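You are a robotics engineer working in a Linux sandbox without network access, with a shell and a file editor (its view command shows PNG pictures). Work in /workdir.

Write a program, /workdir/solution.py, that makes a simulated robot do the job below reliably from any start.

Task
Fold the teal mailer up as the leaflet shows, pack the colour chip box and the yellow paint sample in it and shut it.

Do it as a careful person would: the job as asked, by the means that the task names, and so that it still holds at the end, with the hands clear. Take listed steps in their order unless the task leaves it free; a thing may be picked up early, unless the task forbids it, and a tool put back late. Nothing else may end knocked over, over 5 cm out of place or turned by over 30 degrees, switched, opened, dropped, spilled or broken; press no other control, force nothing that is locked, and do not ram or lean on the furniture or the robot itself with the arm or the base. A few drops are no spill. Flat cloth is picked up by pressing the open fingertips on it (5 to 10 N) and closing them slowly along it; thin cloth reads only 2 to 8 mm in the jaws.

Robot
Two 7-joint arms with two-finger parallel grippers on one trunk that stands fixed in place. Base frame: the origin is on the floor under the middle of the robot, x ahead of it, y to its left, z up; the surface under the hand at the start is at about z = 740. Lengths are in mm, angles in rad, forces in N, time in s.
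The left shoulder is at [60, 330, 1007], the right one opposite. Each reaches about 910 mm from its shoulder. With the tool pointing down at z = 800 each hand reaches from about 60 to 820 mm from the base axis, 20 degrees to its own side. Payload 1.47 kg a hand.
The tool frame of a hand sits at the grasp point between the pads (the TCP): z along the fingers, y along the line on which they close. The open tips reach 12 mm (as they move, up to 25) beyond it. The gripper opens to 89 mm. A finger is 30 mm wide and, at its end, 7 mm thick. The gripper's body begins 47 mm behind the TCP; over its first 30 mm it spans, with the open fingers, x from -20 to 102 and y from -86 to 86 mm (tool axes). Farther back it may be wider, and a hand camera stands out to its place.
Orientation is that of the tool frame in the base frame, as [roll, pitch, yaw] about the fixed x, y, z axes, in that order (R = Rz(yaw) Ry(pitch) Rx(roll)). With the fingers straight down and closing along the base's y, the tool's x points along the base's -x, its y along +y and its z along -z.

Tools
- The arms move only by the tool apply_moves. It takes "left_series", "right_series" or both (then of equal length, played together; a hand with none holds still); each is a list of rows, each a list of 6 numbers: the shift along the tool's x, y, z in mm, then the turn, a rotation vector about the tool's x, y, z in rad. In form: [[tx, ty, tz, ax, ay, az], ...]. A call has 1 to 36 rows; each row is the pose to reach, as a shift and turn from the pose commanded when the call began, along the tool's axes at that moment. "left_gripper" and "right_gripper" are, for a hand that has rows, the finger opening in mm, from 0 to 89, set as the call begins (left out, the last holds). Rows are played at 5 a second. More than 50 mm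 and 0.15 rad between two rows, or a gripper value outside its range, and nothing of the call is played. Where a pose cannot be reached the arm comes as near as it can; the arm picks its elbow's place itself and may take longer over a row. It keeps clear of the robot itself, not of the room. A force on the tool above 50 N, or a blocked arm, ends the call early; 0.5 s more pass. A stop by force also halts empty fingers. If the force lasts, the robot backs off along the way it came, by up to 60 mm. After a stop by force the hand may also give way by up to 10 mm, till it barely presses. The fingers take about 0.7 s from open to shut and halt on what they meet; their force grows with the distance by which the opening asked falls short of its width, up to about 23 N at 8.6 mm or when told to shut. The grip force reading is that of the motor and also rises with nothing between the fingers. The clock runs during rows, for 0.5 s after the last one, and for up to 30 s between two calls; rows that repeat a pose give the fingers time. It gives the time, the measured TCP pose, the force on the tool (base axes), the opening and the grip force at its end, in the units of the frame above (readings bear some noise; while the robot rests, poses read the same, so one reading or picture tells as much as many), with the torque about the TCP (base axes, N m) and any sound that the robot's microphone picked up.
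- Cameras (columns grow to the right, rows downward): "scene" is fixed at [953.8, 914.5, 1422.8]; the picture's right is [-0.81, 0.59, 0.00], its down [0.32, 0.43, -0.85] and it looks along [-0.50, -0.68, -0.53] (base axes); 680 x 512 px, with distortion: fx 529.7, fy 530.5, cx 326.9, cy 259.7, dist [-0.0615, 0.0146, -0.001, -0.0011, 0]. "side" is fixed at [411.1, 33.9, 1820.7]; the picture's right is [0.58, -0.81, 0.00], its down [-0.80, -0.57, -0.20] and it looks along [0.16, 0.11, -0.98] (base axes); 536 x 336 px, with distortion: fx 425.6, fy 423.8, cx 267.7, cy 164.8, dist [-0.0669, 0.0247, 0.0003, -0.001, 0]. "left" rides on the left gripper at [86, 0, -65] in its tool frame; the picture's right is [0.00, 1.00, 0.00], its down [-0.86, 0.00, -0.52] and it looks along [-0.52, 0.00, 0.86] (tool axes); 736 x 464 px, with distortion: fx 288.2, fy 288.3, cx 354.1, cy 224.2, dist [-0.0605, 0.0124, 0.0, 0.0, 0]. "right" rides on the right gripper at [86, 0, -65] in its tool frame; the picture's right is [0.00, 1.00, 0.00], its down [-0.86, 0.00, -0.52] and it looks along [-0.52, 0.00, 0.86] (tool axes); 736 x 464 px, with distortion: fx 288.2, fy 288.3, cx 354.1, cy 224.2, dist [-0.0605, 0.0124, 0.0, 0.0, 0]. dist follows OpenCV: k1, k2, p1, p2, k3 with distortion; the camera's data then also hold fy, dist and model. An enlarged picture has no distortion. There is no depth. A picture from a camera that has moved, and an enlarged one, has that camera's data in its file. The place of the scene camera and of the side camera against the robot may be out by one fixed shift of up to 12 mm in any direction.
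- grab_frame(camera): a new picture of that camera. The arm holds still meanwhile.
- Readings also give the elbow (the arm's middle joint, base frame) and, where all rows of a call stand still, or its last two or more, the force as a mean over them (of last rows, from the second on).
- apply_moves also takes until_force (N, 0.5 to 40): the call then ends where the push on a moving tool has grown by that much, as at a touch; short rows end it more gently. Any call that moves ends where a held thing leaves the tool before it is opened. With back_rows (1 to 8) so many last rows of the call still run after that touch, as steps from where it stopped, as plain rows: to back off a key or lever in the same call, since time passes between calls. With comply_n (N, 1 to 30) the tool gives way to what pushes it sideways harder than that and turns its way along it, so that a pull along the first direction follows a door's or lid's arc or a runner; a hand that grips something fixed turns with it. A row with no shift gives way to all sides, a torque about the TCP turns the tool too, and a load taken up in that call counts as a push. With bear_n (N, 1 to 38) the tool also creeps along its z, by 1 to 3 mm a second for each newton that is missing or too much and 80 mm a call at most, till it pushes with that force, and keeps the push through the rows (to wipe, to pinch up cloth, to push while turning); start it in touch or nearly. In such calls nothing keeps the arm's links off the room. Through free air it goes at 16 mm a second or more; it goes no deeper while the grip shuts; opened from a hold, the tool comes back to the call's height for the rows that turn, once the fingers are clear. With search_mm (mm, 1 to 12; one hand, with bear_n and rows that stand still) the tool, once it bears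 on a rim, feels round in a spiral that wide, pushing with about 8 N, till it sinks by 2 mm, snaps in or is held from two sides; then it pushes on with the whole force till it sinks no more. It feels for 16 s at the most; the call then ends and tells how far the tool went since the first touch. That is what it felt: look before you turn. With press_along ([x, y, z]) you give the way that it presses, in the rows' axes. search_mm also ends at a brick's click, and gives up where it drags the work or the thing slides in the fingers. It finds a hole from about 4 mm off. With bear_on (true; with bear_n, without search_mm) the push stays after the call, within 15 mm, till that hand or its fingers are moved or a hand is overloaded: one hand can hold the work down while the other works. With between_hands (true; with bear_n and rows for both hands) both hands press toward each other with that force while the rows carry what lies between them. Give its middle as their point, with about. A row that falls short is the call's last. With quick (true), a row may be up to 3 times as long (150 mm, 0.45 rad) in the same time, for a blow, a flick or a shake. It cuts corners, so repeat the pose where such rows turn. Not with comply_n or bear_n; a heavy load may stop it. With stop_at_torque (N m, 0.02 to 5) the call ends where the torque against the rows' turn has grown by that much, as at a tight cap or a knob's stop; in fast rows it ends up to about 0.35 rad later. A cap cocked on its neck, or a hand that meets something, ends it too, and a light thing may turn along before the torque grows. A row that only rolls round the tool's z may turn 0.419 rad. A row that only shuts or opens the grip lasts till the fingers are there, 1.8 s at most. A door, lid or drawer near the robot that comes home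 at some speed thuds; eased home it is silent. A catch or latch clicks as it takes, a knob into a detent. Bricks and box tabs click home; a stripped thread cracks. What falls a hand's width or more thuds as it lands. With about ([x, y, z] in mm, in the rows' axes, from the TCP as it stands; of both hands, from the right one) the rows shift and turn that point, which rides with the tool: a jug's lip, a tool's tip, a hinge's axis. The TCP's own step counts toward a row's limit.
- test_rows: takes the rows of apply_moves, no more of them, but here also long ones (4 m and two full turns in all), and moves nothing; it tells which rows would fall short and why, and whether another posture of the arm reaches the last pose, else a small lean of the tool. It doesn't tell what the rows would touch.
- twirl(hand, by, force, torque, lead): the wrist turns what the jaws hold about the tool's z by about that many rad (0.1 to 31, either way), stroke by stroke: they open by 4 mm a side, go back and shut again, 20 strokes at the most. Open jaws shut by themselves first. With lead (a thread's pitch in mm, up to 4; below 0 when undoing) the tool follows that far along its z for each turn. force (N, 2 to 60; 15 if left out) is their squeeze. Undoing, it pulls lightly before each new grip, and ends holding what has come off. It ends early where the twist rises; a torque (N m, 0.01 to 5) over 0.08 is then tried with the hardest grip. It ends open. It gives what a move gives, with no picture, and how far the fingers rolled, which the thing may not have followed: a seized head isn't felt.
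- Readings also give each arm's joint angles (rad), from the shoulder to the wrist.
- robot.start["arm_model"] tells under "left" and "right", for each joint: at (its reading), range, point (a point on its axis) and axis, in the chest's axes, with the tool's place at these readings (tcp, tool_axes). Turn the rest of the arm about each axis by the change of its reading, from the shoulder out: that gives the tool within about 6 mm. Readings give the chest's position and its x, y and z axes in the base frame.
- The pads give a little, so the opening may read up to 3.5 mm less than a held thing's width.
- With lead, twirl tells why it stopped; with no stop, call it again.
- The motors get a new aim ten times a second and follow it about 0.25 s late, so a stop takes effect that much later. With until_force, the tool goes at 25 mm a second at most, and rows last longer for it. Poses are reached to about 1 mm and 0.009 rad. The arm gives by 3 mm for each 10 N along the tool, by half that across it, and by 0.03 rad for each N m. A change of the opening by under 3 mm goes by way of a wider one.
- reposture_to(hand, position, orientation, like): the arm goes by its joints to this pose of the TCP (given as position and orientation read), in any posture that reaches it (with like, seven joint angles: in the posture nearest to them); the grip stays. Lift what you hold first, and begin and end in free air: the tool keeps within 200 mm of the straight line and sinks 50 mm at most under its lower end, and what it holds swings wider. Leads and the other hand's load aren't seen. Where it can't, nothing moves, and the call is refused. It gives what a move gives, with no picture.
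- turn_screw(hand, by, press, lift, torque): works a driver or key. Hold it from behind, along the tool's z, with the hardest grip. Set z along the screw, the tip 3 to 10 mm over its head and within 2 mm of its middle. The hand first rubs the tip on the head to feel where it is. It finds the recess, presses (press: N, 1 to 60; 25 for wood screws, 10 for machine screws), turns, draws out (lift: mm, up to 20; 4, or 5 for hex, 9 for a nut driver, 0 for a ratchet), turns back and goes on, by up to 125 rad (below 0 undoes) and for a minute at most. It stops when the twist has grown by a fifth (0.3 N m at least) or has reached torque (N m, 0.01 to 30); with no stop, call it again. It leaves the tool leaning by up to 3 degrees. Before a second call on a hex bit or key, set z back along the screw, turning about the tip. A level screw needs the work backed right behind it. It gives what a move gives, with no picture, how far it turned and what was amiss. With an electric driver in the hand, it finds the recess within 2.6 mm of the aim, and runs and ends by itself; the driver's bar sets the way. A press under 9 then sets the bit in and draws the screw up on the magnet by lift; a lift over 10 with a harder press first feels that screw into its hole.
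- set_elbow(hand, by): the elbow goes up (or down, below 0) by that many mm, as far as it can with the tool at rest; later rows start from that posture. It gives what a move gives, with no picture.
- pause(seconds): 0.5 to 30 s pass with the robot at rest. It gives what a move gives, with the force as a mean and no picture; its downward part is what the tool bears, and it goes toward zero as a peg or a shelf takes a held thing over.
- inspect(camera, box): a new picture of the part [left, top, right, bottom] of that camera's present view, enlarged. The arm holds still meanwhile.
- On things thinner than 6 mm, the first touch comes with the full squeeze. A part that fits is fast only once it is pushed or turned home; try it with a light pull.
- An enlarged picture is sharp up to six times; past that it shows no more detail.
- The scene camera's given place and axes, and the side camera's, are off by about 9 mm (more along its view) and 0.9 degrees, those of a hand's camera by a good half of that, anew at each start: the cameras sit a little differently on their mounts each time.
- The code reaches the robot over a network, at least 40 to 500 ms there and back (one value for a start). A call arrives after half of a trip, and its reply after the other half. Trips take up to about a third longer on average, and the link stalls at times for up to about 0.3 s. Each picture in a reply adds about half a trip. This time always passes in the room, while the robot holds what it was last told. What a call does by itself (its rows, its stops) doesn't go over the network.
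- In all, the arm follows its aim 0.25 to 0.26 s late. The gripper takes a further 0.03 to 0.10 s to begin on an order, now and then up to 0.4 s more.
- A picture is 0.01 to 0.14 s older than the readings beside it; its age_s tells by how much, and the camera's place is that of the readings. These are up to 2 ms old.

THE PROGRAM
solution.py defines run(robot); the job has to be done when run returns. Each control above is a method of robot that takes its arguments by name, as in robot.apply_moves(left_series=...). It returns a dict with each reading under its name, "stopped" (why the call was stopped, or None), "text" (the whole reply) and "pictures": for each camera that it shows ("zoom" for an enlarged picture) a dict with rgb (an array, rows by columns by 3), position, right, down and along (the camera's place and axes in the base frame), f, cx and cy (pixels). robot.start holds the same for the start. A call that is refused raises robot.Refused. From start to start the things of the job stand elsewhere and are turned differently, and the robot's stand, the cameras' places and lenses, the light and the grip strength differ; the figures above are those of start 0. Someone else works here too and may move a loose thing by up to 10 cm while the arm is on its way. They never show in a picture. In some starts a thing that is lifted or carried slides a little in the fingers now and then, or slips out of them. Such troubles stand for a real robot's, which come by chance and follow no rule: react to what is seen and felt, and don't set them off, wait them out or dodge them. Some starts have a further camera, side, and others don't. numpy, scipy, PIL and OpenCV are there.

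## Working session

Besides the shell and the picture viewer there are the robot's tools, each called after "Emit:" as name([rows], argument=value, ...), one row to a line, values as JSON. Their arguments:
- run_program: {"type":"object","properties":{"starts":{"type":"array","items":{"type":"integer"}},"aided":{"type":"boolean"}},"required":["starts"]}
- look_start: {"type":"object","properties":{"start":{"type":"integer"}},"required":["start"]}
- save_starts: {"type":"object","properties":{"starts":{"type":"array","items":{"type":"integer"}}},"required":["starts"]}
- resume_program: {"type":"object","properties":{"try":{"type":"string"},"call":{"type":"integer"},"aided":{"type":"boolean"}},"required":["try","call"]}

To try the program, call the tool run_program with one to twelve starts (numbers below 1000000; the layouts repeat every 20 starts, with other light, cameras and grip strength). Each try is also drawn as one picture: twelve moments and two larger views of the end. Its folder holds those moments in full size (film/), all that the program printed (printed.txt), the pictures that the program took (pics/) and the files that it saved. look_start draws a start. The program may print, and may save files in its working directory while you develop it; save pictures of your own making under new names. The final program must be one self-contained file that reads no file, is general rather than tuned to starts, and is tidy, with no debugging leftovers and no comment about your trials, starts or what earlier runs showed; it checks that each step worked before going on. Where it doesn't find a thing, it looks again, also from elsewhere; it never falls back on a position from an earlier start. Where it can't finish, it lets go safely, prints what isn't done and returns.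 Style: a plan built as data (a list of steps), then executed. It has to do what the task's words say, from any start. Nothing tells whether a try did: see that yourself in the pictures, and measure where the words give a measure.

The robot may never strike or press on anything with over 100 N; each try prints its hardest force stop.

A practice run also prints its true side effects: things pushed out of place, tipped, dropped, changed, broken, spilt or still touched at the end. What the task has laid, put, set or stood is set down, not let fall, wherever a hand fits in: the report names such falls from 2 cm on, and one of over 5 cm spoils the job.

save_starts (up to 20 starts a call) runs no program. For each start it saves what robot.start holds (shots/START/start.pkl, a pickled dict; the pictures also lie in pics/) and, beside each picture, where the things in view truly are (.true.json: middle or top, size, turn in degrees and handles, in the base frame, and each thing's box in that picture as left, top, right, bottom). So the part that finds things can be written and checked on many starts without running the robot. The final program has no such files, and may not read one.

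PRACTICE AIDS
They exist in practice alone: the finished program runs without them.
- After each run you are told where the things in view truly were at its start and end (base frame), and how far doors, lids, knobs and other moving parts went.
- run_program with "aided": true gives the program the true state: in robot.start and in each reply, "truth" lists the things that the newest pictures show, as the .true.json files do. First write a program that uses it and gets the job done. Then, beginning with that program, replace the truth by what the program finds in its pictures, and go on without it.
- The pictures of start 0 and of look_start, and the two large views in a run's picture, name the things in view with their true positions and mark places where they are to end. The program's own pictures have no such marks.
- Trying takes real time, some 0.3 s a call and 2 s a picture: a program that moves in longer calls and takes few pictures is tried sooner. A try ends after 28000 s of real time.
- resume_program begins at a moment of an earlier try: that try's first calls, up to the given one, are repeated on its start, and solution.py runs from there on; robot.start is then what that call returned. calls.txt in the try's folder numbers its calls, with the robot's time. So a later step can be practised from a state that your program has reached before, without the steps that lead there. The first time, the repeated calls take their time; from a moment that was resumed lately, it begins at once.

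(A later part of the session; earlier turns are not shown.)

View /workdir/v/packed.jpg

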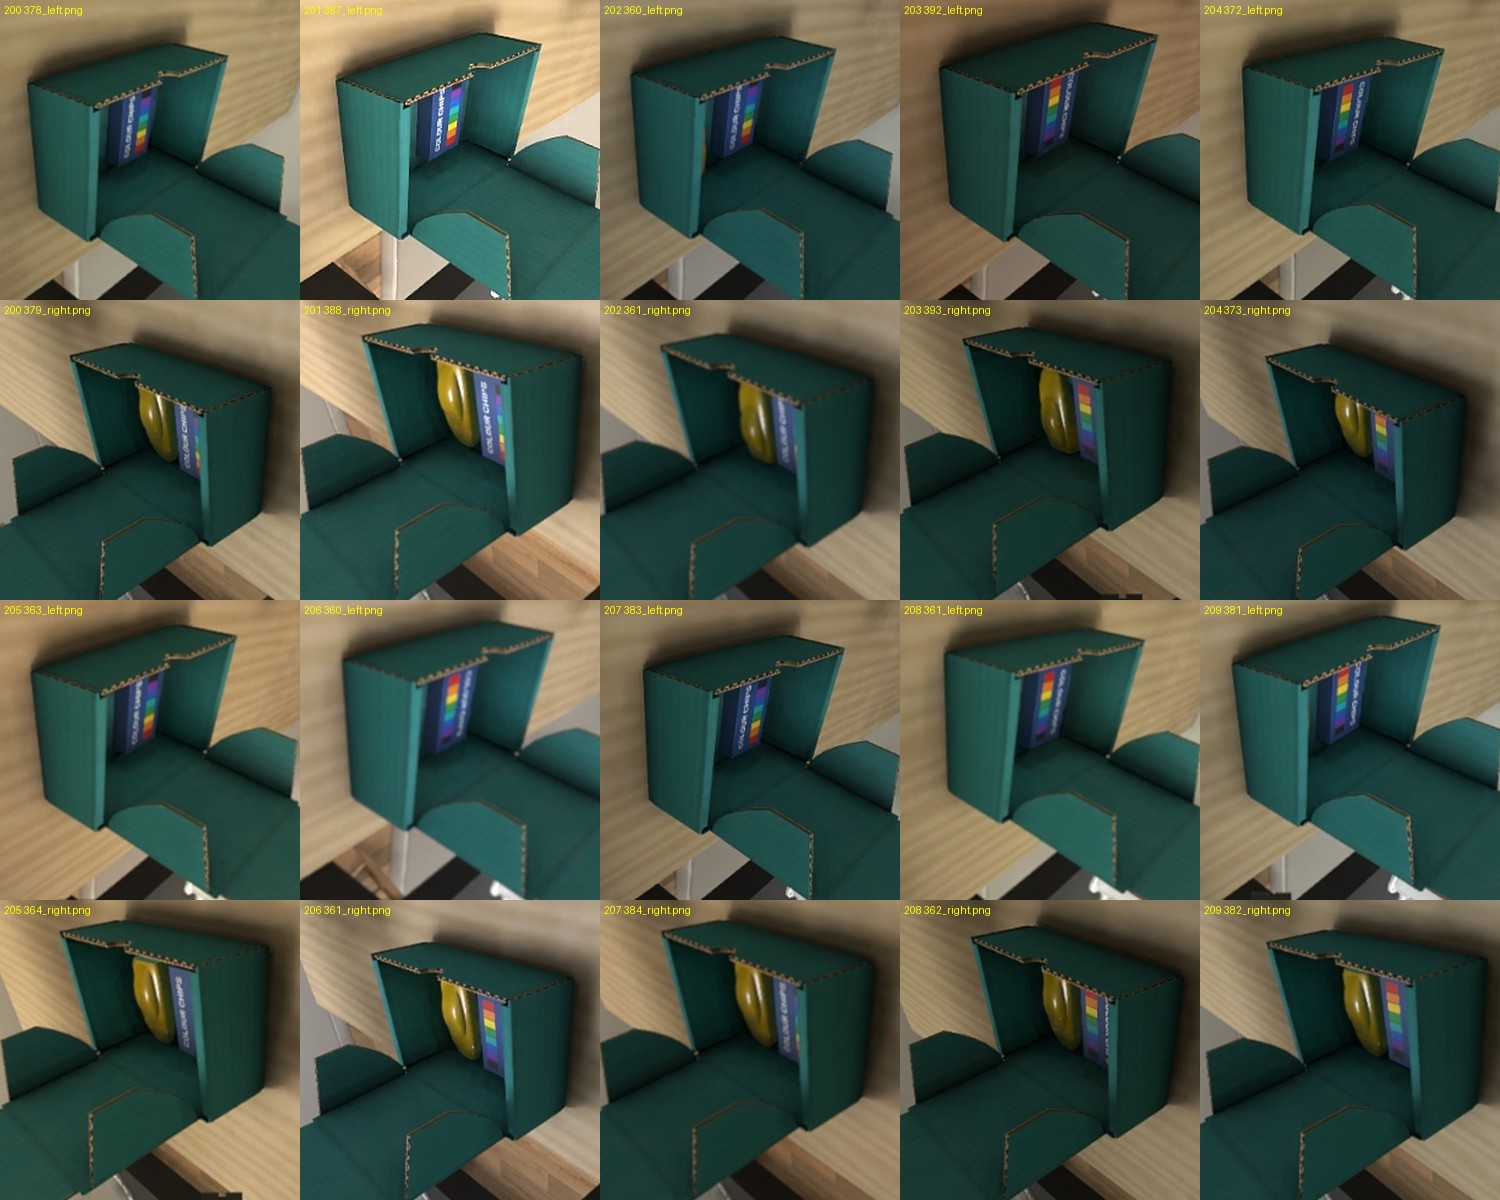

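View /workdir/v/end.jpg

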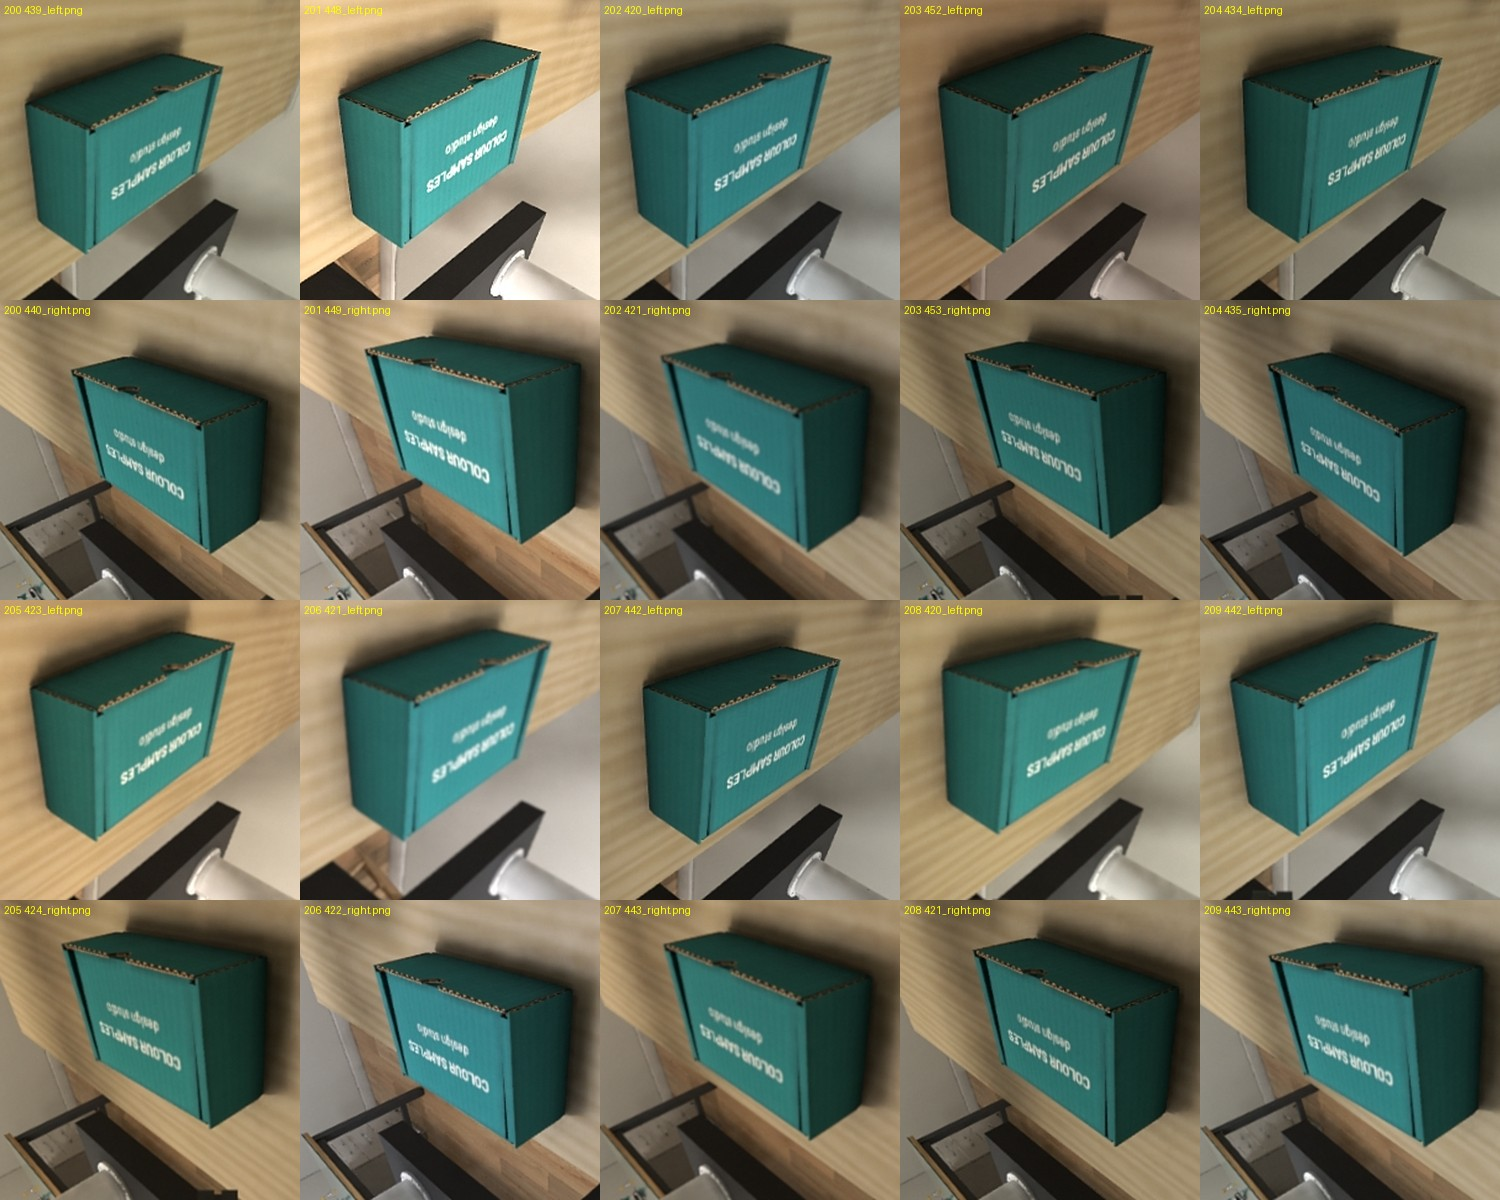

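Emit:
run_program(starts=[210,211,212,213,214,215,216,217,218,219], aided=false)

```text
start 210: the program ran to its end; ended at 621 s after 378 calls; force stops 0; side effects: none; picture: runs/072_start210/film.png
truly, at the start (base frame, mm): teal mailer middle [576.0, 161.0, 741.0], turned 129.0 degrees; colour chip box middle [472.0, -129.0, 748.0], turned -125.0 degrees; teal mailer inside top [573.0, 159.0, 743.0], turned 129.0 degrees; yellow paint sample middle [401.0, 401.0, 750.0], turned 20.0 degrees; teal mailer left lid wing middle [511.0, -13.0, 741.0], turned to 0.0 degrees (shut 90.0, open 0.0); teal mailer tuck flap middle [393.0, 12.0, 741.0], turned to -0.0 degrees (shut 90.0, open 0.0); teal mailer lid middle [452.0, 60.0, 741.0], turned to -0.0 degrees (shut 90.0, open 0.0); teal mailer left back ear middle [579.0, 32.0, 741.0], turned to 0.0 degrees (shut 90.0, open 0.0); teal mailer back wall middle [513.0, 110.0, 741.0], turned to -0.0 degrees (shut 90.0, open 0.0); teal mailer right lid wing middle [392.0, 132.0, 741.0], turned to 0.0 degrees (shut 90.0, open 0.0); teal mailer left outer wall middle [647.0, 74.0, 741.0], turned to -0.0 degrees (shut 90.0, open 0.0); teal mailer left wall top middle [668.0, 48.0, 741.0], turned to -0.0 degrees (shut 90.0, open 0.0); teal mailer right back ear middle [450.0, 190.0, 741.0], turned to 0.0 degrees (shut 90.0, open 0.0); teal mailer left inner wall middle [688.0, 23.0, 741.0], turned to -0.0 degrees (shut 90.0, open 0.0); teal mailer right inner wall middle [464.0, 299.0, 741.0], turned to -0.0 degrees (shut 90.0, open 0.0); teal mailer right wall top middle [484.0, 274.0, 741.0], turned to -0.0 degrees (shut 90.0, open 0.0)
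truly, at the end (base frame, mm): teal mailer middle [532.0, 43.0, 741.0], turned 89.0 degrees; teal mailer right wall top middle [533.0, 123.0, 801.0], turned to 86.8 degrees (shut 90.0, open 0.0); teal mailer left wall top middle [531.0, -38.0, 801.0], turned to 89.5 degrees (shut 90.0, open 0.0); teal mailer right outer wall middle [533.0, 126.0, 771.0], turned to 89.5 degrees (shut 90.0, open 0.0); teal mailer left outer wall middle [531.0, -41.0, 771.0], turned to 89.5 degrees (shut 90.0, open 0.0); teal mailer right lid wing middle [532.0, 115.0, 777.0], turned to 89.0 degrees (shut 90.0, open 0.0); teal mailer right inner wall middle [533.0, 119.0, 772.0], turned to 92.5 degrees (shut 90.0, open 0.0); teal mailer left lid wing middle [530.0, -30.0, 777.0], turned to 89.0 degrees (shut 90.0, open 0.0); teal mailer left inner wall middle [531.0, -34.0, 772.0], turned to 89.8 degrees (shut 90.0, open 0.0); teal mailer lid middle [531.0, 43.0, 798.0], turned to 91.3 degrees (shut 90.0, open 0.0); teal mailer front wall middle [584.0, 42.0, 771.0], turned to 89.1 degrees (shut 90.0, open 0.0); teal mailer tuck flap middle [581.0, 42.0, 770.0], turned to 88.2 degrees (shut 90.0, open 0.0); teal mailer back wall middle [481.0, 43.0, 771.0], turned to 91.3 degrees (shut 90.0, open 0.0); mailer leaflet middle [856.0, 103.0, 873.0], turned -80.0 degrees
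truly, parts that move: teal mailer left lid wing turns from 90 (shut) to 0 (open) degrees: 0 at the start, 0 to 167.4 on the way, 89 at the end; teal mailer tuck flap turns from 90 (shut) to 0 (open) degrees: -0 at the start, -0.2 to 116 on the way, 88.2 at the end; teal mailer lid turns from 90 (shut) to 0 (open) degrees: -0 at the start, -31.6 to 91.4 on the way, 91.3 at the end; teal mailer left back ear turns from 90 (shut) to 0 (open) degrees: 0 at the start, -38.2 to 156.6 on the way, 89.5 at the end; teal mailer back wall turns from 90 (shut) to 0 (open) degrees: -0 at the start, -0 to 152.1 on the way, 91.3 at the end; teal mailer right lid wing turns from 90 (shut) to 0 (open) degrees: 0 at the start, 0 to 170.4 on the way, 89 at the end; teal mailer left outer wall turns from 90 (shut) to 0 (open) degrees: -0 at the start, -0.6 to 90.4 on the way, 89.5 at the end; teal mailer left wall top turns from 90 (shut) to 0 (open) degrees: -0 at the start, -0.9 to 97.3 on the way, 89.5 at the end
The mailer is folded, packed and shut.

start 211: the program ran to its end; ended at 687 s after 406 calls; force stops 0; side effects: none; picture: runs/072_start211/film.png
truly, at the start (base frame, mm): teal mailer middle [648.0, -73.0, 741.0], turned 144.0 degrees; colour chip box middle [758.0, -391.0, 748.0], turned -139.0 degrees; teal mailer inside top [646.0, -76.0, 743.0], turned 144.0 degrees; yellow paint sample middle [636.0, 243.0, 750.0], turned -141.0 degrees
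truly, at the end (base frame, mm): teal mailer middle [529.0, 42.0, 741.0], turned 92.0 degrees; teal mailer right wall top middle [527.0, 122.0, 801.0], turned to 87.5 degrees (shut 90.0, open 0.0); teal mailer left wall top middle [531.0, -39.0, 801.0], turned to 90.3 degrees (shut 90.0, open 0.0); teal mailer right outer wall middle [527.0, 125.0, 771.0], turned to 89.5 degrees (shut 90.0, open 0.0); teal mailer left outer wall middle [531.0, -42.0, 771.0], turned to 89.5 degrees (shut 90.0, open 0.0); teal mailer right inner wall middle [527.0, 118.0, 772.0], turned to 91.8 degrees (shut 90.0, open 0.0); teal mailer left lid wing middle [530.0, -30.0, 777.0], turned to 90.4 degrees (shut 90.0, open 0.0); teal mailer left inner wall middle [531.0, -35.0, 772.0], turned to 89.0 degrees (shut 90.0, open 0.0); teal mailer lid middle [529.0, 42.0, 798.0], turned to 91.3 degrees (shut 90.0, open 0.0); teal mailer front wall middle [581.0, 43.0, 771.0], turned to 89.1 degrees (shut 90.0, open 0.0); teal mailer tuck flap middle [578.0, 43.0, 770.0], turned to 88.2 degrees (shut 90.0, open 0.0); teal mailer back wall middle [478.0, 40.0, 771.0], turned to 91.3 degrees (shut 90.0, open 0.0); mailer leaflet middle [951.0, -37.0, 873.0], turned -83.0 degrees
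truly, parts that move: teal mailer back wall turns from 90 (shut) to 0 (open) degrees: -0 at the start, -0 to 151.8 on the way, 91.3 at the end; teal mailer lid turns from 90 (shut) to 0 (open) degrees: -0 at the start, -34.3 to 91.4 on the way, 91.3 at the end; teal mailer right back ear turns from 90 (shut) to 0 (open) degrees: 0 at the start, -36.9 to 158.5 on the way, 89.5 at the end; teal mailer right lid wing turns from 90 (shut) to 0 (open) degrees: 0 at the start, 0 to 167.3 on the way, 89 at the end; teal mailer tuck flap turns from 90 (shut) to 0 (open) degrees: -0 at the start, -0.1 to 115.7 on the way, 88.2 at the end; teal mailer right outer wall turns from 90 (shut) to 0 (open) degrees: -0 at the start, -0 to 90.4 on the way, 89.5 at the end; teal mailer left lid wing turns from 90 (shut) to 0 (open) degrees: 0 at the start, 0 to 172 on the way, 90.4 at the end; teal mailer left back ear turns from 90 (shut) to 0 (open) degrees: 0 at the start, -36.9 to 158.4 on the way, 89.5 at the end
The mailer is folded, packed and shut.

start 212: the program ran to its end; ended at 645 s after 378 calls; force stops 0; side effects: none; picture: runs/072_start212/film.png
truly, at the start (base frame, mm): teal mailer middle [616.0, -163.0, 741.0], turned 67.0 degrees; colour chip box middle [538.0, -492.0, 748.0], turned 30.0 degrees; teal mailer inside top [613.0, -162.0, 743.0], turned 67.0 degrees; yellow paint sample middle [567.0, 308.0, 750.0], turned 178.0 degrees; teal mailer right lid wing middle [505.0, -15.0, 741.0], turned to 0.0 degrees (shut 90.0, open 0.0); teal mailer tuck flap middle [399.0, -71.0, 741.0], turned to -0.0 degrees (shut 90.0, open 0.0); teal mailer right back ear middle [583.0, -38.0, 741.0], turned to 0.0 degrees (shut 90.0, open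 0.0); teal mailer lid middle [468.0, -101.0, 741.0], turned to -0.0 degrees (shut 90.0, open 0.0); teal mailer left lid wing middle [432.0, -187.0, 741.0], turned to 0.0 degrees (shut 90.0, open 0.0); teal mailer left back ear middle [503.0, -227.0, 741.0], turned to 0.0 degrees (shut 90.0, open 0.0); teal mailer right inner wall middle [685.0, 0.0, 741.0], turned to -0.0 degrees (shut 90.0, open 0.0); teal mailer back wall middle [541.0, -132.0, 741.0], turned to -0.0 degrees (shut 90.0, open 0.0); teal mailer right wall top middle [673.0, -29.0, 741.0], turned to -0.0 degrees (shut 90.0, open 0.0); teal mailer right outer wall middle [660.0, -59.0, 741.0], turned to -0.0 degrees (shut 90.0, open 0.0); teal mailer left wall top middle [559.0, -298.0, 741.0], turned to -0.0 degrees (shut 90.0, open 0.0); teal mailer left inner wall middle [547.0, -327.0, 741.0], turned to -0.0 degrees (shut 90.0, open 0.0)
truly, at the end (base frame, mm): teal mailer middle [532.0, 37.0, 741.0], turned 94.0 degrees; teal mailer left wall top middle [537.0, -43.0, 801.0], turned to 89.2 degrees (shut 90.0, open 0.0); teal mailer right wall top middle [527.0, 117.0, 800.0], turned to 92.5 degrees (shut 90.0, open 0.0); teal mailer left outer wall middle [537.0, -47.0, 771.0], turned to 89.5 degrees (shut 90.0, open 0.0); teal mailer left lid wing middle [535.0, -36.0, 777.0], turned to 89.0 degrees (shut 90.0, open 0.0); teal mailer left inner wall middle [537.0, -40.0, 772.0], turned to 90.1 degrees (shut 90.0, open 0.0); teal mailer right outer wall middle [527.0, 120.0, 771.0], turned to 89.5 degrees (shut 90.0, open 0.0); teal mailer right inner wall middle [527.0, 113.0, 772.0], turned to 86.8 degrees (shut 90.0, open 0.0); teal mailer lid middle [532.0, 37.0, 798.0], turned to 91.3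 degrees (shut 90.0, open 0.0); teal mailer front wall middle [584.0, 40.0, 771.0], turned to 89.1 degrees (shut 90.0, open 0.0); teal mailer tuck flap middle [581.0, 40.0, 770.0], turned to 88.2 degrees (shut 90.0, open 0.0); teal mailer back wall middle [481.0, 34.0, 771.0], turned to 91.3 degrees (shut 90.0, open 0.0); mailer leaflet middle [914.0, -106.0, 873.0], turned -92.0 degrees
truly, parts that move: teal mailer right lid wing turns from 90 (shut) to 0 (open) degrees: 0 at the start, 0 to 166.9 on the way, 89 at the end; teal mailer tuck flap turns from 90 (shut) to 0 (open) degrees: -0 at the start, -1 to 115.7 on the way, 88.2 at the end; teal mailer right back ear turns from 90 (shut) to 0 (open) degrees: 0 at the start, -37.8 to 160.7 on the way, 89.5 at the end; teal mailer lid turns from 90 (shut) to 0 (open) degrees: -0 at the start, -33.3 to 91.4 on the way, 91.3 at the end; teal mailer left lid wing turns from 90 (shut) to 0 (open) degrees: 0 at the start, 0 to 169.5 on the way, 89 at the end; teal mailer left back ear turns from 90 (shut) to 0 (open) degrees: 0 at the start, -37.8 to 159.1 on the way, 89.5 at the end; teal mailer right inner wall turns from 90 (shut) to 0 (open) degrees: -0 at the start, -0 to 108.7 on the way, 86.8 at the end; teal mailer back wall turns from 90 (shut) to 0 (open) degrees: -0 at the start, -0 to 152 on the way, 91.3 at the end
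The mailer is folded, packed and shut.

start 213: the program ran to its end; ended at 660 s after 391 calls; force stops 0; side effects: none; picture: runs/072_start213/film.png
truly, at the start (base frame, mm): teal mailer middle [468.0, 28.0, 741.0], turned -71.0 degrees; colour chip box middle [564.0, -233.0, 748.0], turned 162.0 degrees; teal mailer inside top [472.0, 29.0, 743.0], turned -71.0 degrees; yellow paint sample middle [508.0, 280.0, 750.0], turned 15.0 degrees; teal mailer left lid wing middle [590.0, 169.0, 741.0], turned to 0.0 degrees (shut 90.0, open 0.0); teal mailer right front ear middle [427.0, -95.0, 741.0], turned to -0.0 degrees (shut 90.0, open 0.0); teal mailer right wall top middle [516.0, -110.0, 741.0], turned to -0.0 degrees (shut 90.0, open 0.0); teal mailer left back ear middle [510.0, 151.0, 741.0], turned to 0.0 degrees (shut 90.0, open 0.0); teal mailer right outer wall middle [506.0, -79.0, 741.0], turned to -0.0 degrees (shut 90.0, open 0.0); teal mailer right inner wall middle [527.0, -140.0, 741.0], turned to -0.0 degrees (shut 90.0, open 0.0); teal mailer front wall middle [392.0, 1.0, 741.0], turned to 0.0 degrees (shut 90.0, open 0.0); teal mailer left inner wall middle [410.0, 196.0, 741.0], turned to -0.0 degrees (shut 90.0, open 0.0); teal mailer left wall top middle [421.0, 166.0, 741.0], turned to -0.0 degrees (shut 90.0, open 0.0); teal mailer lid middle [620.0, 80.0, 741.0], turned to -0.0 degrees (shut 90.0, open 0.0); teal mailer tuck flap middle [691.0, 105.0, 741.0], turned to -0.0 degrees (shut 90.0, open 0.0); teal mailer right back ear middle [577.0, -43.0, 741.0], turned to 0.0 degrees (shut 90.0, open 0.0)
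truly, at the end (base frame, mm): teal mailer middle [530.0, 41.0, 741.0], turned 91.0 degrees; teal mailer left wall top middle [532.0, -39.0, 801.0], turned to 89.2 degrees (shut 90.0, open 0.0); teal mailer right wall top middle [528.0, 121.0, 801.0], turned to 88.6 degrees (shut 90.0, open 0.0); teal mailer left outer wall middle [532.0, -43.0, 771.0], turned to 89.5 degrees (shut 90.0, open 0.0); teal mailer right outer wall middle [528.0, 124.0, 771.0], turned to 89.5 degrees (shut 90.0, open 0.0); teal mailer left lid wing middle [530.0, -32.0, 777.0], turned to 89.0 degrees (shut 90.0, open 0.0); teal mailer left inner wall middle [532.0, -36.0, 772.0], turned to 90.1 degrees (shut 90.0, open 0.0); teal mailer right lid wing middle [527.0, 113.0, 777.0], turned to 90.0 degrees (shut 90.0, open 0.0); teal mailer right inner wall middle [528.0, 117.0, 772.0], turned to 90.7 degrees (shut 90.0, open 0.0); teal mailer lid middle [530.0, 41.0, 798.0], turned to 91.3 degrees (shut 90.0, open 0.0); teal mailer front wall middle [582.0, 42.0, 771.0], turned to 89.1 degrees (shut 90.0, open 0.0); teal mailer tuck flap middle [579.0, 42.0, 770.0], turned to 88.2 degrees (shut 90.0, open 0.0); teal mailer back wall middle [479.0, 40.0, 771.0], turned to 91.3 degrees (shut 90.0, open 0.0); mailer leaflet middle [862.0, 110.0, 873.0], turned -89.0 degrees
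truly, parts that move: teal mailer left lid wing turns from 90 (shut) to 0 (open) degrees: 0 at the start, 0 to 168.7 on the way, 89 at the end; teal mailer right front ear turns from 90 (shut) to 0 (open) degrees: -0 at the start, -16.1 to 163.6 on the way, 89.4 at the end; teal mailer right wall top turns from 90 (shut) to 0 (open) degrees: -0 at the start, -0 to 93.7 on the way, 88.6 at the end; teal mailer left back ear turns from 90 (shut) to 0 (open) degrees: 0 at the start, -35.3 to 158.2 on the way, 89.5 at the end; teal mailer right outer wall turns from 90 (shut) to 0 (open) degrees: -0 at the start, -0 to 90.4 on the way, 89.5 at the end; teal mailer right inner wall turns from 90 (shut) to 0 (open) degrees: -0 at the start, -0 to 108.5 on the way, 90.7 at the end; teal mailer front wall turns from 90 (shut) to 0 (open) degrees: 0 at the start, 0 to 144 on the way, 89.1 at the end; teal mailer left inner wall turns from 90 (shut) to 0 (open) degrees: -0 at the start, -0 to 108 on the way, 90.1 at the end
The mailer is folded, packed and shut.

start 214: the program ran to its end; ended at 728 s after 374 calls; force stops 0; side effects: none; picture: runs/072_start214/film.png
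truly, at the start (base frame, mm): teal mailer middle [561.0, -97.0, 741.0], turned -140.0 degrees; colour chip box middle [597.0, -401.0, 748.0], turned -167.0 degrees; teal mailer inside top [564.0, -100.0, 743.0], turned -140.0 degrees; yellow paint sample middle [457.0, 197.0, 750.0], turned 14.0 degrees; teal mailer front wall middle [510.0, -35.0, 741.0], turned to 0.0 degrees (shut 90.0, open 0.0); teal mailer left front ear middle [589.0, 29.0, 741.0], turned to -0.0 degrees (shut 90.0, open 0.0); teal mailer right inner wall middle [424.0, -210.0, 741.0], turned to -0.0 degrees (shut 90.0, open 0.0); teal mailer right wall top middle [449.0, -190.0, 741.0], turned to -0.0 degrees (shut 90.0, open 0.0); teal mailer right back ear middle [533.0, -224.0, 741.0], turned to 0.0 degrees (shut 90.0, open 0.0); teal mailer right front ear middle [432.0, -101.0, 741.0], turned to -0.0 degrees (shut 90.0, open 0.0); teal mailer right outer wall middle [474.0, -169.0, 741.0], turned to -0.0 degrees (shut 90.0, open 0.0); teal mailer right lid wing middle [591.0, -280.0, 741.0], turned to 0.0 degrees (shut 90.0, open 0.0); teal mailer left outer wall middle [648.0, -25.0, 741.0], turned to -0.0 degrees (shut 90.0, open 0.0); teal mailer left wall top middle [674.0, -4.0, 741.0], turned to -0.0 degrees (shut 90.0, open 0.0); teal mailer left inner wall middle [698.0, 16.0, 741.0], turned to -0.0 degrees (shut 90.0, open 0.0); teal mailer back wall middle [613.0, -160.0, 741.0], turned to -0.0 degrees (shut 90.0, open 0.0)
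truly, at the end (base frame, mm): teal mailer middle [535.0, 40.0, 741.0], turned 92.0 degrees; teal mailer left wall top middle [538.0, -40.0, 800.0], turned to 90.5 degrees (shut 90.0, open 0.0); teal mailer right wall top middle [532.0, 120.0, 801.0], turned to 89.6 degrees (shut 90.0, open 0.0); teal mailer left outer wall middle [538.0, -43.0, 771.0], turned to 89.5 degrees (shut 90.0, open 0.0); teal mailer right outer wall middle [532.0, 124.0, 771.0], turned to 89.5 degrees (shut 90.0, open 0.0); teal mailer left lid wing middle [536.0, -32.0, 777.0], turned to 89.3 degrees (shut 90.0, open 0.0); teal mailer left inner wall middle [537.0, -36.0, 772.0], turned to 88.8 degrees (shut 90.0, open 0.0); teal mailer right inner wall middle [532.0, 116.0, 772.0], turned to 89.7 degrees (shut 90.0, open 0.0); teal mailer right lid wing middle [531.0, 112.0, 777.0], turned to 90.3 degrees (shut 90.0, open 0.0); teal mailer lid middle [535.0, 40.0, 798.0], turned to 91.3 degrees (shut 90.0, open 0.0); teal mailer front wall middle [587.0, 42.0, 771.0], turned to 89.1 degrees (shut 90.0, open 0.0); teal mailer tuck flap middle [584.0, 42.0, 770.0], turned to 88.2 degrees (shut 90.0, open 0.0); teal mailer back wall middle [484.0, 38.0, 771.0], turned to 91.3 degrees (shut 90.0, open 0.0); mailer leaflet middle [933.0, -36.0, 873.0], turned -74.0 degrees
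truly, parts that move: teal mailer front wall turns from 90 (shut) to 0 (open) degrees: 0 at the start, 0 to 144.1 on the way, 89.1 at the end; teal mailer left front ear turns from 90 (shut) to 0 (open) degrees: -0 at the start, -16.2 to 164.5 on the way, 89.4 at the end; teal mailer right inner wall turns from 90 (shut) to 0 (open) degrees: -0 at the start, -0 to 107.3 on the way, 89.7 at the end; teal mailer right wall top turns from 90 (shut) to 0 (open) degrees: -0 at the start, -0 to 98.2 on the way, 89.6 at the end; teal mailer right back ear turns from 90 (shut) to 0 (open) degrees: 0 at the start, -43.1 to 158.8 on the way, 89.5 at the end; teal mailer right front ear turns from 90 (shut) to 0 (open) degrees: -0 at the start, -16.2 to 161.3 on the way, 89.4 at the end; teal mailer right outer wall turns from 90 (shut) to 0 (open) degrees: -0 at the start, -0 to 90.4 on the way, 89.5 at the end; teal mailer right lid wing turns from 90 (shut) to 0 (open) degrees: 0 at the start, 0 to 172 on the way, 90.3 at the end
The mailer is folded, packed and shut.

start 215: the program ran to its end; ended at 715 s after 410 calls; force stops 0; side effects: none; picture: runs/072_start215/film.png
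truly, at the start (base frame, mm): teal mailer middle [544.0, 54.0, 741.0], turned -8.0 degrees; colour chip box middle [475.0, -109.0, 748.0], turned -157.0 degrees; teal mailer inside top [544.0, 58.0, 743.0], turned -8.0 degrees; yellow paint sample middle [465.0, 400.0, 750.0], turned -59.0 degrees; teal mailer left front ear middle [431.0, -10.0, 741.0], turned to -0.0 degrees (shut 90.0, open 0.0); teal mailer front wall middle [532.0, -26.0, 741.0], turned to 0.0 degrees (shut 90.0, open 0.0); teal mailer left outer wall middle [432.0, 70.0, 741.0], turned to -0.0 degrees (shut 90.0, open 0.0); teal mailer left wall top middle [399.0, 75.0, 741.0], turned to -0.0 degrees (shut 90.0, open 0.0); teal mailer left lid wing middle [474.0, 226.0, 741.0], turned to 0.0 degrees (shut 90.0, open 0.0); teal mailer left back ear middle [454.0, 147.0, 741.0], turned to 0.0 degrees (shut 90.0, open 0.0); teal mailer right front ear middle [634.0, -39.0, 741.0], turned to -0.0 degrees (shut 90.0, open 0.0); teal mailer left inner wall middle [368.0, 79.0, 741.0], turned to -0.0 degrees (shut 90.0, open 0.0); teal mailer lid middle [566.0, 213.0, 741.0], turned to -0.0 degrees (shut 90.0, open 0.0); teal mailer back wall middle [555.0, 134.0, 741.0], turned to -0.0 degrees (shut 90.0, open 0.0); teal mailer right outer wall middle [655.0, 38.0, 741.0], turned to -0.0 degrees (shut 90.0, open 0.0); teal mailer tuck flap middle [577.0, 288.0, 741.0], turned to -0.0 degrees (shut 90.0, open 0.0)
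truly, at the end (base frame, mm): teal mailer middle [536.0, 43.0, 741.0], turned 90.0 degrees; teal mailer right wall top middle [536.0, 123.0, 800.0], turned to 91.1 degrees (shut 90.0, open 0.0); teal mailer left wall top middle [535.0, -38.0, 800.0], turned to 91.1 degrees (shut 90.0, open 0.0); teal mailer right outer wall middle [536.0, 126.0, 771.0], turned to 89.5 degrees (shut 90.0, open 0.0); teal mailer left outer wall middle [535.0, -41.0, 771.0], turned to 89.5 degrees (shut 90.0, open 0.0); teal mailer right lid wing middle [535.0, 115.0, 777.0], turned to 89.0 degrees (shut 90.0, open 0.0); teal mailer right inner wall middle [536.0, 119.0, 772.0], turned to 88.2 degrees (shut 90.0, open 0.0); teal mailer left lid wing middle [534.0, -30.0, 777.0], turned to 89.0 degrees (shut 90.0, open 0.0); teal mailer left inner wall middle [535.0, -34.0, 772.0], turned to 88.2 degrees (shut 90.0, open 0.0); teal mailer lid middle [535.0, 43.0, 798.0], turned to 91.3 degrees (shut 90.0, open 0.0); teal mailer front wall middle [588.0, 42.0, 771.0], turned to 89.1 degrees (shut 90.0, open 0.0); teal mailer tuck flap middle [585.0, 42.0, 770.0], turned to 88.2 degrees (shut 90.0, open 0.0); teal mailer back wall middle [485.0, 43.0, 771.0], turned to 91.3 degrees (shut 90.0, open 0.0); mailer leaflet middle [861.0, 99.0, 873.0], turned -88.0 degrees
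truly, parts that move: teal mailer left front ear turns from 90 (shut) to 0 (open) degrees: -0 at the start, -15.8 to 163.4 on the way, 89.4 at the end; teal mailer front wall turns from 90 (shut) to 0 (open) degrees: 0 at the start, 0 to 144 on the way, 89.1 at the end; teal mailer left outer wall turns from 90 (shut) to 0 (open) degrees: -0 at the start, -0.1 to 90.4 on the way, 89.5 at the end; teal mailer left wall top turns from 90 (shut) to 0 (open) degrees: -0 at the start, -0.9 to 96.4 on the way, 91.1 at the end; teal mailer left lid wing turns from 90 (shut) to 0 (open) degrees: 0 at the start, 0 to 169.2 on the way, 89 at the end; teal mailer left back ear turns from 90 (shut) to 0 (open) degrees: 0 at the start, -36.5 to 159.9 on the way, 89.5 at the end; teal mailer right front ear turns from 90 (shut) to 0 (open) degrees: -0 at the start, -15.8 to 162.9 on the way, 89.4 at the end; teal mailer left inner wall turns from 90 (shut) to 0 (open) degrees: -0 at the start, -0 to 108.6 on the way, 88.2 at the end
The mailer is folded, packed and shut.

start 216: the program ran to its end; ended at 721 s after 397 calls; force stops 0; side effects: none; picture: runs/072_start216/film.png
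truly, at the start (base frame, mm): teal mailer middle [590.0, 74.0, 741.0], turned -67.0 degrees; colour chip box middle [732.0, -143.0, 748.0], turned -99.0 degrees; teal mailer inside top [594.0, 76.0, 743.0], turned -67.0 degrees; yellow paint sample middle [630.0, 306.0, 750.0], turned -152.0 degrees; teal mailer left inner wall middle [520.0, 238.0, 741.0], turned to -0.0 degrees (shut 90.0, open 0.0); teal mailer right front ear middle [557.0, -51.0, 741.0], turned to -0.0 degrees (shut 90.0, open 0.0); teal mailer left front ear middle [477.0, 137.0, 741.0], turned to -0.0 degrees (shut 90.0, open 0.0); teal mailer left wall top middle [533.0, 208.0, 741.0], turned to -0.0 degrees (shut 90.0, open 0.0); teal mailer front wall middle [516.0, 42.0, 741.0], turned to 0.0 degrees (shut 90.0, open 0.0); teal mailer left outer wall middle [546.0, 178.0, 741.0], turned to -0.0 degrees (shut 90.0, open 0.0); teal mailer right outer wall middle [635.0, -30.0, 741.0], turned to -0.0 degrees (shut 90.0, open 0.0); teal mailer left back ear middle [623.0, 199.0, 741.0], turned to 0.0 degrees (shut 90.0, open 0.0); teal mailer right wall top middle [648.0, -60.0, 741.0], turned to -0.0 degrees (shut 90.0, open 0.0); teal mailer right inner wall middle [660.0, -89.0, 741.0], turned to -0.0 degrees (shut 90.0, open 0.0)
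truly, at the end (base frame, mm): teal mailer middle [533.0, 41.0, 741.0], turned 92.0 degrees; teal mailer right wall top middle [530.0, 121.0, 800.0], turned to 90.9 degrees (shut 90.0, open 0.0); teal mailer left wall top middle [536.0, -39.0, 800.0], turned to 91.9 degrees (shut 90.0, open 0.0); teal mailer right outer wall middle [530.0, 125.0, 771.0], turned to 89.5 degrees (shut 90.0, open 0.0); teal mailer left outer wall middle [536.0, -42.0, 771.0], turned to 89.5 degrees (shut 90.0, open 0.0); teal mailer right lid wing middle [529.0, 113.0, 777.0], turned to 89.0 degrees (shut 90.0, open 0.0); teal mailer right inner wall middle [530.0, 117.0, 772.0], turned to 88.4 degrees (shut 90.0, open 0.0); teal mailer left lid wing middle [534.0, -31.0, 777.0], turned to 89.0 degrees (shut 90.0, open 0.0); teal mailer left inner wall middle [535.0, -35.0, 772.0], turned to 87.4 degrees (shut 90.0, open 0.0); teal mailer lid middle [533.0, 41.0, 798.0], turned to 91.3 degrees (shut 90.0, open 0.0); teal mailer front wall middle [585.0, 43.0, 771.0], turned to 89.1 degrees (shut 90.0, open 0.0); teal mailer tuck flap middle [582.0, 43.0, 770.0], turned to 88.2 degrees (shut 90.0, open 0.0); teal mailer back wall middle [482.0, 39.0, 771.0], turned to 91.3 degrees (shut 90.0, open 0.0)
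truly, parts that move: teal mailer left inner wall turns from 90 (shut) to 0 (open) degrees: -0 at the start, -0 to 108.1 on the way, 87.4 at the end; teal mailer right front ear turns from 90 (shut) to 0 (open) degrees: -0 at the start, -15.6 to 163.9 on the way, 89.4 at the end; teal mailer left front ear turns from 90 (shut) to 0 (open) degrees: -0 at the start, -15.6 to 164.2 on the way, 89.4 at the end; teal mailer left wall top turns from 90 (shut) to 0 (open) degrees: -0 at the start, -0.9 to 97.6 on the way, 91.9 at the end; teal mailer front wall turns from 90 (shut) to 0 (open) degrees: 0 at the start, 0 to 143.9 on the way, 89.1 at the end; teal mailer left outer wall turns from 90 (shut) to 0 (open) degrees: -0 at the start, -0.2 to 90.4 on the way, 89.5 at the end; teal mailer right outer wall turns from 90 (shut) to 0 (open) degrees: -0 at the start, -0 to 90.4 on the way, 89.5 at the end; teal mailer left back ear turns from 90 (shut) to 0 (open) degrees: 0 at the start, -38.5 to 160.9 on the way, 89.5 at the end
The mailer is folded, packed and shut.

start 217: the program ran to its end; ended at 690 s after 395 calls; force stops 0; side effects: none; picture: runs/072_start217/film.png
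truly, at the start (base frame, mm): teal mailer middle [494.0, -58.0, 741.0], turned -80.0 degrees; colour chip box middle [581.0, -314.0, 748.0], turned 87.0 degrees; teal mailer inside top [498.0, -57.0, 743.0], turned -80.0 degrees; yellow paint sample middle [671.0, 165.0, 750.0], turned -60.0 degrees; teal mailer right inner wall middle [527.0, -233.0, 741.0], turned to -0.0 degrees (shut 90.0, open 0.0); teal mailer right front ear middle [435.0, -173.0, 741.0], turned to -0.0 degrees (shut 90.0, open 0.0); teal mailer right wall top middle [521.0, -201.0, 741.0], turned to -0.0 degrees (shut 90.0, open 0.0); teal mailer right outer wall middle [515.0, -169.0, 741.0], turned to -0.0 degrees (shut 90.0, open 0.0); teal mailer right back ear middle [591.0, -144.0, 741.0], turned to 0.0 degrees (shut 90.0, open 0.0); teal mailer front wall middle [415.0, -73.0, 741.0], turned to 0.0 degrees (shut 90.0, open 0.0); teal mailer back wall middle [574.0, -43.0, 741.0], turned to -0.0 degrees (shut 90.0, open 0.0); teal mailer right lid wing middle [669.0, -121.0, 741.0], turned to 0.0 degrees (shut 90.0, open 0.0); teal mailer left front ear middle [397.0, 28.0, 741.0], turned to -0.0 degrees (shut 90.0, open 0.0)
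truly, at the end (base frame, mm): teal mailer middle [531.0, 37.0, 741.0], turned 89.0 degrees; teal mailer left wall top middle [529.0, -43.0, 800.0], turned to 91.1 degrees (shut 90.0, open 0.0); teal mailer right wall top middle [532.0, 117.0, 801.0], turned to 87.5 degrees (shut 90.0, open 0.0); teal mailer left outer wall middle [529.0, -47.0, 771.0], turned to 89.5 degrees (shut 90.0, open 0.0); teal mailer left lid wing middle [528.0, -35.0, 777.0], turned to 89.0 degrees (shut 90.0, open 0.0); teal mailer right outer wall middle [532.0, 120.0, 771.0], turned to 89.5 degrees (shut 90.0, open 0.0); teal mailer left inner wall middle [529.0, -39.0, 772.0], turned to 88.2 degrees (shut 90.0, open 0.0); teal mailer right lid wing middle [531.0, 109.0, 777.0], turned to 89.4 degrees (shut 90.0, open 0.0); teal mailer right inner wall middle [532.0, 113.0, 772.0], turned to 91.7 degrees (shut 90.0, open 0.0); teal mailer lid middle [530.0, 37.0, 798.0], turned to 91.4 degrees (shut 90.0, open 0.0); teal mailer front wall middle [583.0, 36.0, 771.0], turned to 89.1 degrees (shut 90.0, open 0.0); teal mailer tuck flap middle [580.0, 36.0, 770.0], turned to 88.2 degrees (shut 90.0, open 0.0); teal mailer back wall middle [480.0, 38.0, 771.0], turned to 91.3 degrees (shut 90.0, open 0.0); mailer leaflet middle [918.0, 34.0, 873.0], turned -96.0 degrees
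truly, parts that move: teal mailer right inner wall turns from 90 (shut) to 0 (open) degrees: -0 at the start, -0 to 107.6 on the way, 91.7 at the end; teal mailer right front ear turns from 90 (shut) to 0 (open) degrees: -0 at the start, -15.4 to 164.8 on the way, 89.4 at the end; teal mailer right wall top turns from 90 (shut) to 0 (open) degrees: -0 at the start, -0 to 94.4 on the way, 87.5 at the end; teal mailer right outer wall turns from 90 (shut) to 0 (open) degrees: -0 at the start, -0 to 90.4 on the way, 89.5 at the end; teal mailer right back ear turns from 90 (shut) to 0 (open) degrees: 0 at the start, -36.7 to 159.4 on the way, 89.5 at the end; teal mailer front wall turns from 90 (shut) to 0 (open) degrees: 0 at the start, 0 to 143.9 on the way, 89.1 at the end; teal mailer back wall turns from 90 (shut) to 0 (open) degrees: -0 at the start, -0 to 151.6 on the way, 91.3 at the end; teal mailer right lid wing turns from 90 (shut) to 0 (open) degrees: 0 at the start, 0 to 171.1 on the way, 89.4 at the end
The mailer is folded, packed and shut.

start 218: the program ran to its end; ended at 739 s after 381 calls; force stops 0; side effects: none; picture: runs/072_start218/film.png
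truly, at the start (base frame, mm): teal mailer middle [608.0, -1.0, 741.0], turned 49.0 degrees; colour chip box middle [633.0, -284.0, 748.0], turned 77.0 degrees; teal mailer inside top [605.0, 2.0, 743.0], turned 49.0 degrees; yellow paint sample middle [592.0, 329.0, 750.0], turned 91.0 degrees; teal mailer tuck flap middle [430.0, 155.0, 741.0], turned to -0.0 degrees (shut 90.0, open 0.0); teal mailer left inner wall middle [490.0, -134.0, 741.0], turned to -0.0 degrees (shut 90.0, open 0.0); teal mailer left wall top middle [511.0, -110.0, 741.0], turned to -0.0 degrees (shut 90.0, open 0.0); teal mailer lid middle [487.0, 105.0, 741.0], turned to -0.0 degrees (shut 90.0, open 0.0); teal mailer right lid wing middle [549.0, 176.0, 741.0], turned to 0.0 degrees (shut 90.0, open 0.0); teal mailer left outer wall middle [533.0, -85.0, 741.0], turned to -0.0 degrees (shut 90.0, open 0.0); teal mailer left back ear middle [480.0, -25.0, 741.0], turned to 0.0 degrees (shut 90.0, open 0.0); teal mailer left front ear middle [600.0, -130.0, 741.0], turned to -0.0 degrees (shut 90.0, open 0.0); teal mailer left lid wing middle [425.0, 35.0, 741.0], turned to 0.0 degrees (shut 90.0, open 0.0); teal mailer back wall middle [547.0, 53.0, 741.0], turned to -0.0 degrees (shut 90.0, open 0.0); teal mailer right back ear middle [616.0, 129.0, 741.0], turned to 0.0 degrees (shut 90.0, open 0.0); teal mailer front wall middle [668.0, -54.0, 741.0], turned to 0.0 degrees (shut 90.0, open 0.0)
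truly, at the end (base frame, mm): teal mailer middle [532.0, 41.0, 741.0], turned 91.0 degrees; teal mailer left wall top middle [534.0, -39.0, 801.0], turned to 90.1 degrees (shut 90.0, open 0.0); teal mailer right wall top middle [530.0, 121.0, 800.0], turned to 91.5 degrees (shut 90.0, open 0.0); teal mailer left outer wall middle [534.0, -43.0, 771.0], turned to 89.5 degrees (shut 90.0, open 0.0); teal mailer right outer wall middle [530.0, 124.0, 771.0], turned to 89.5 degrees (shut 90.0, open 0.0); teal mailer left lid wing middle [532.0, -32.0, 777.0], turned to 89.0 degrees (shut 90.0, open 0.0); teal mailer left inner wall middle [533.0, -36.0, 772.0], turned to 89.2 degrees (shut 90.0, open 0.0); teal mailer right lid wing middle [530.0, 113.0, 777.0], turned to 89.0 degrees (shut 90.0, open 0.0); teal mailer right inner wall middle [530.0, 117.0, 772.0], turned to 87.8 degrees (shut 90.0, open 0.0); teal mailer lid middle [532.0, 41.0, 798.0], turned to 91.3 degrees (shut 90.0, open 0.0); teal mailer front wall middle [584.0, 42.0, 771.0], turned to 89.1 degrees (shut 90.0, open 0.0); teal mailer tuck flap middle [581.0, 42.0, 770.0], turned to 88.2 degrees (shut 90.0, open 0.0); teal mailer back wall middle [481.0, 40.0, 771.0], turned to 91.3 degrees (shut 90.0, open 0.0); mailer leaflet middle [920.0, 27.0, 873.0], turned -81.0 degrees
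truly, parts that move: teal mailer tuck flap turns from 90 (shut) to 0 (open) degrees: -0 at the start, -0.4 to 115.4 on the way, 88.2 at the end; teal mailer left inner wall turns from 90 (shut) to 0 (open) degrees: -0 at the start, -0 to 109.4 on the way, 89.2 at the end; teal mailer left wall top turns from 90 (shut) to 0 (open) degrees: -0 at the start, -0.9 to 98.3 on the way, 90.1 at the end; teal mailer lid turns from 90 (shut) to 0 (open) degrees: -0 at the start, -32.6 to 91.4 on the way, 91.3 at the end; teal mailer right lid wing turns from 90 (shut) to 0 (open) degrees: 0 at the start, 0 to 167.8 on the way, 89 at the end; teal mailer left outer wall turns from 90 (shut) to 0 (open) degrees: -0 at the start, -0.1 to 90.4 on the way, 89.5 at the end; teal mailer left back ear turns from 90 (shut) to 0 (open) degrees: 0 at the start, -39.8 to 163.2 on the way, 89.5 at the end; teal mailer left front ear turns from 90 (shut) to 0 (open) degrees: -0 at the start, -16 to 162.4 on the way, 89.4 at the end
The mailer is folded, packed and shut.

start 219: the program ran to its end; ended at 744 s after 411 calls; force stops 0; side effects: none; picture: runs/072_start219/film.png
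truly, at the start (base frame, mm): teal mailer middle [656.0, 117.0, 741.0], turned 110.0 degrees; colour chip box middle [670.0, -185.0, 748.0], turned -95.0 degrees; teal mailer inside top [652.0, 115.0, 743.0], turned 110.0 degrees; yellow paint sample middle [666.0, 410.0, 750.0], turned -156.0 degrees; teal mailer left lid wing middle [538.0, -27.0, 741.0], turned to 0.0 degrees (shut 90.0, open 0.0); teal mailer tuck flap middle [435.0, 35.0, 741.0], turned to -0.0 degrees (shut 90.0, open 0.0); teal mailer right lid wing middle [473.0, 149.0, 741.0], turned to 0.0 degrees (shut 90.0, open 0.0); teal mailer lid middle [506.0, 61.0, 741.0], turned to -0.0 degrees (shut 90.0, open 0.0); teal mailer left back ear middle [617.0, -7.0, 741.0], turned to 0.0 degrees (shut 90.0, open 0.0); teal mailer right back ear middle [546.0, 185.0, 741.0], turned to 0.0 degrees (shut 90.0, open 0.0); teal mailer right inner wall middle [594.0, 284.0, 741.0], turned to -0.0 degrees (shut 90.0, open 0.0); teal mailer back wall middle [580.0, 89.0, 741.0], turned to -0.0 degrees (shut 90.0, open 0.0); teal mailer right wall top middle [605.0, 254.0, 741.0], turned to -0.0 degrees (shut 90.0, open 0.0); teal mailer right outer wall middle [617.0, 223.0, 741.0], turned to -0.0 degrees (shut 90.0, open 0.0); teal mailer left inner wall middle [718.0, -50.0, 741.0], turned to -0.0 degrees (shut 90.0, open 0.0); teal mailer left wall top middle [707.0, -20.0, 741.0], turned to -0.0 degrees (shut 90.0, open 0.0)
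truly, at the end (base frame, mm): teal mailer middle [530.0, 45.0, 741.0], turned 89.0 degrees; teal mailer right wall top middle [532.0, 125.0, 801.0], turned to 87.4 degrees (shut 90.0, open 0.0); teal mailer left wall top middle [528.0, -35.0, 801.0], turned to 90.0 degrees (shut 90.0, open 0.0); teal mailer right outer wall middle [532.0, 129.0, 771.0], turned to 89.5 degrees (shut 90.0, open 0.0); teal mailer right lid wing middle [531.0, 118.0, 777.0], turned to 89.0 degrees (shut 90.0, open 0.0); teal mailer right inner wall middle [532.0, 122.0, 772.0], turned to 91.9 degrees (shut 90.0, open 0.0); teal mailer left outer wall middle [528.0, -38.0, 771.0], turned to 89.5 degrees (shut 90.0, open 0.0); teal mailer left lid wing middle [527.0, -27.0, 777.0], turned to 89.0 degrees (shut 90.0, open 0.0); teal mailer left inner wall middle [528.0, -31.0, 772.0], turned to 89.3 degrees (shut 90.0, open 0.0); teal mailer lid middle [530.0, 45.0, 798.0], turned to 91.3 degrees (shut 90.0, open 0.0); teal mailer front wall middle [582.0, 44.0, 771.0], turned to 89.1 degrees (shut 90.0, open 0.0); teal mailer tuck flap middle [579.0, 44.0, 770.0], turned to 88.2 degrees (shut 90.0, open 0.0); teal mailer back wall middle [479.0, 46.0, 771.0], turned to 91.3 degrees (shut 90.0, open 0.0)
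truly, parts that move: teal mailer left lid wing turns from 90 (shut) to 0 (open) degrees: 0 at the start, 0 to 170.7 on the way, 89 at the end; teal mailer tuck flap turns from 90 (shut) to 0 (open) degrees: -0 at the start, -0.1 to 115.4 on the way, 88.2 at the end; teal mailer right lid wing turns from 90 (shut) to 0 (open) degrees: 0 at the start, 0 to 169.2 on the way, 89 at the end; teal mailer lid turns from 90 (shut) to 0 (open) degrees: -0 at the start, -33 to 91.4 on the way, 91.3 at the end; teal mailer left back ear turns from 90 (shut) to 0 (open) degrees: 0 at the start, -38.6 to 160.2 on the way, 89.5 at the end; teal mailer right back ear turns from 90 (shut) to 0 (open) degrees: 0 at the start, -38.6 to 159.6 on the way, 89.5 at the end; teal mailer right inner wall turns from 90 (shut) to 0 (open) degrees: -0 at the start, -0 to 109.5 on the way, 91.9 at the end; teal mailer back wall turns from 90 (shut) to 0 (open) degrees: -0 at the start, -0 to 152.1 on the way, 91.3 at the end
Trying to move the goods out of the way: it slipped out of the fingers.
The mailer is folded, packed and shut.
```

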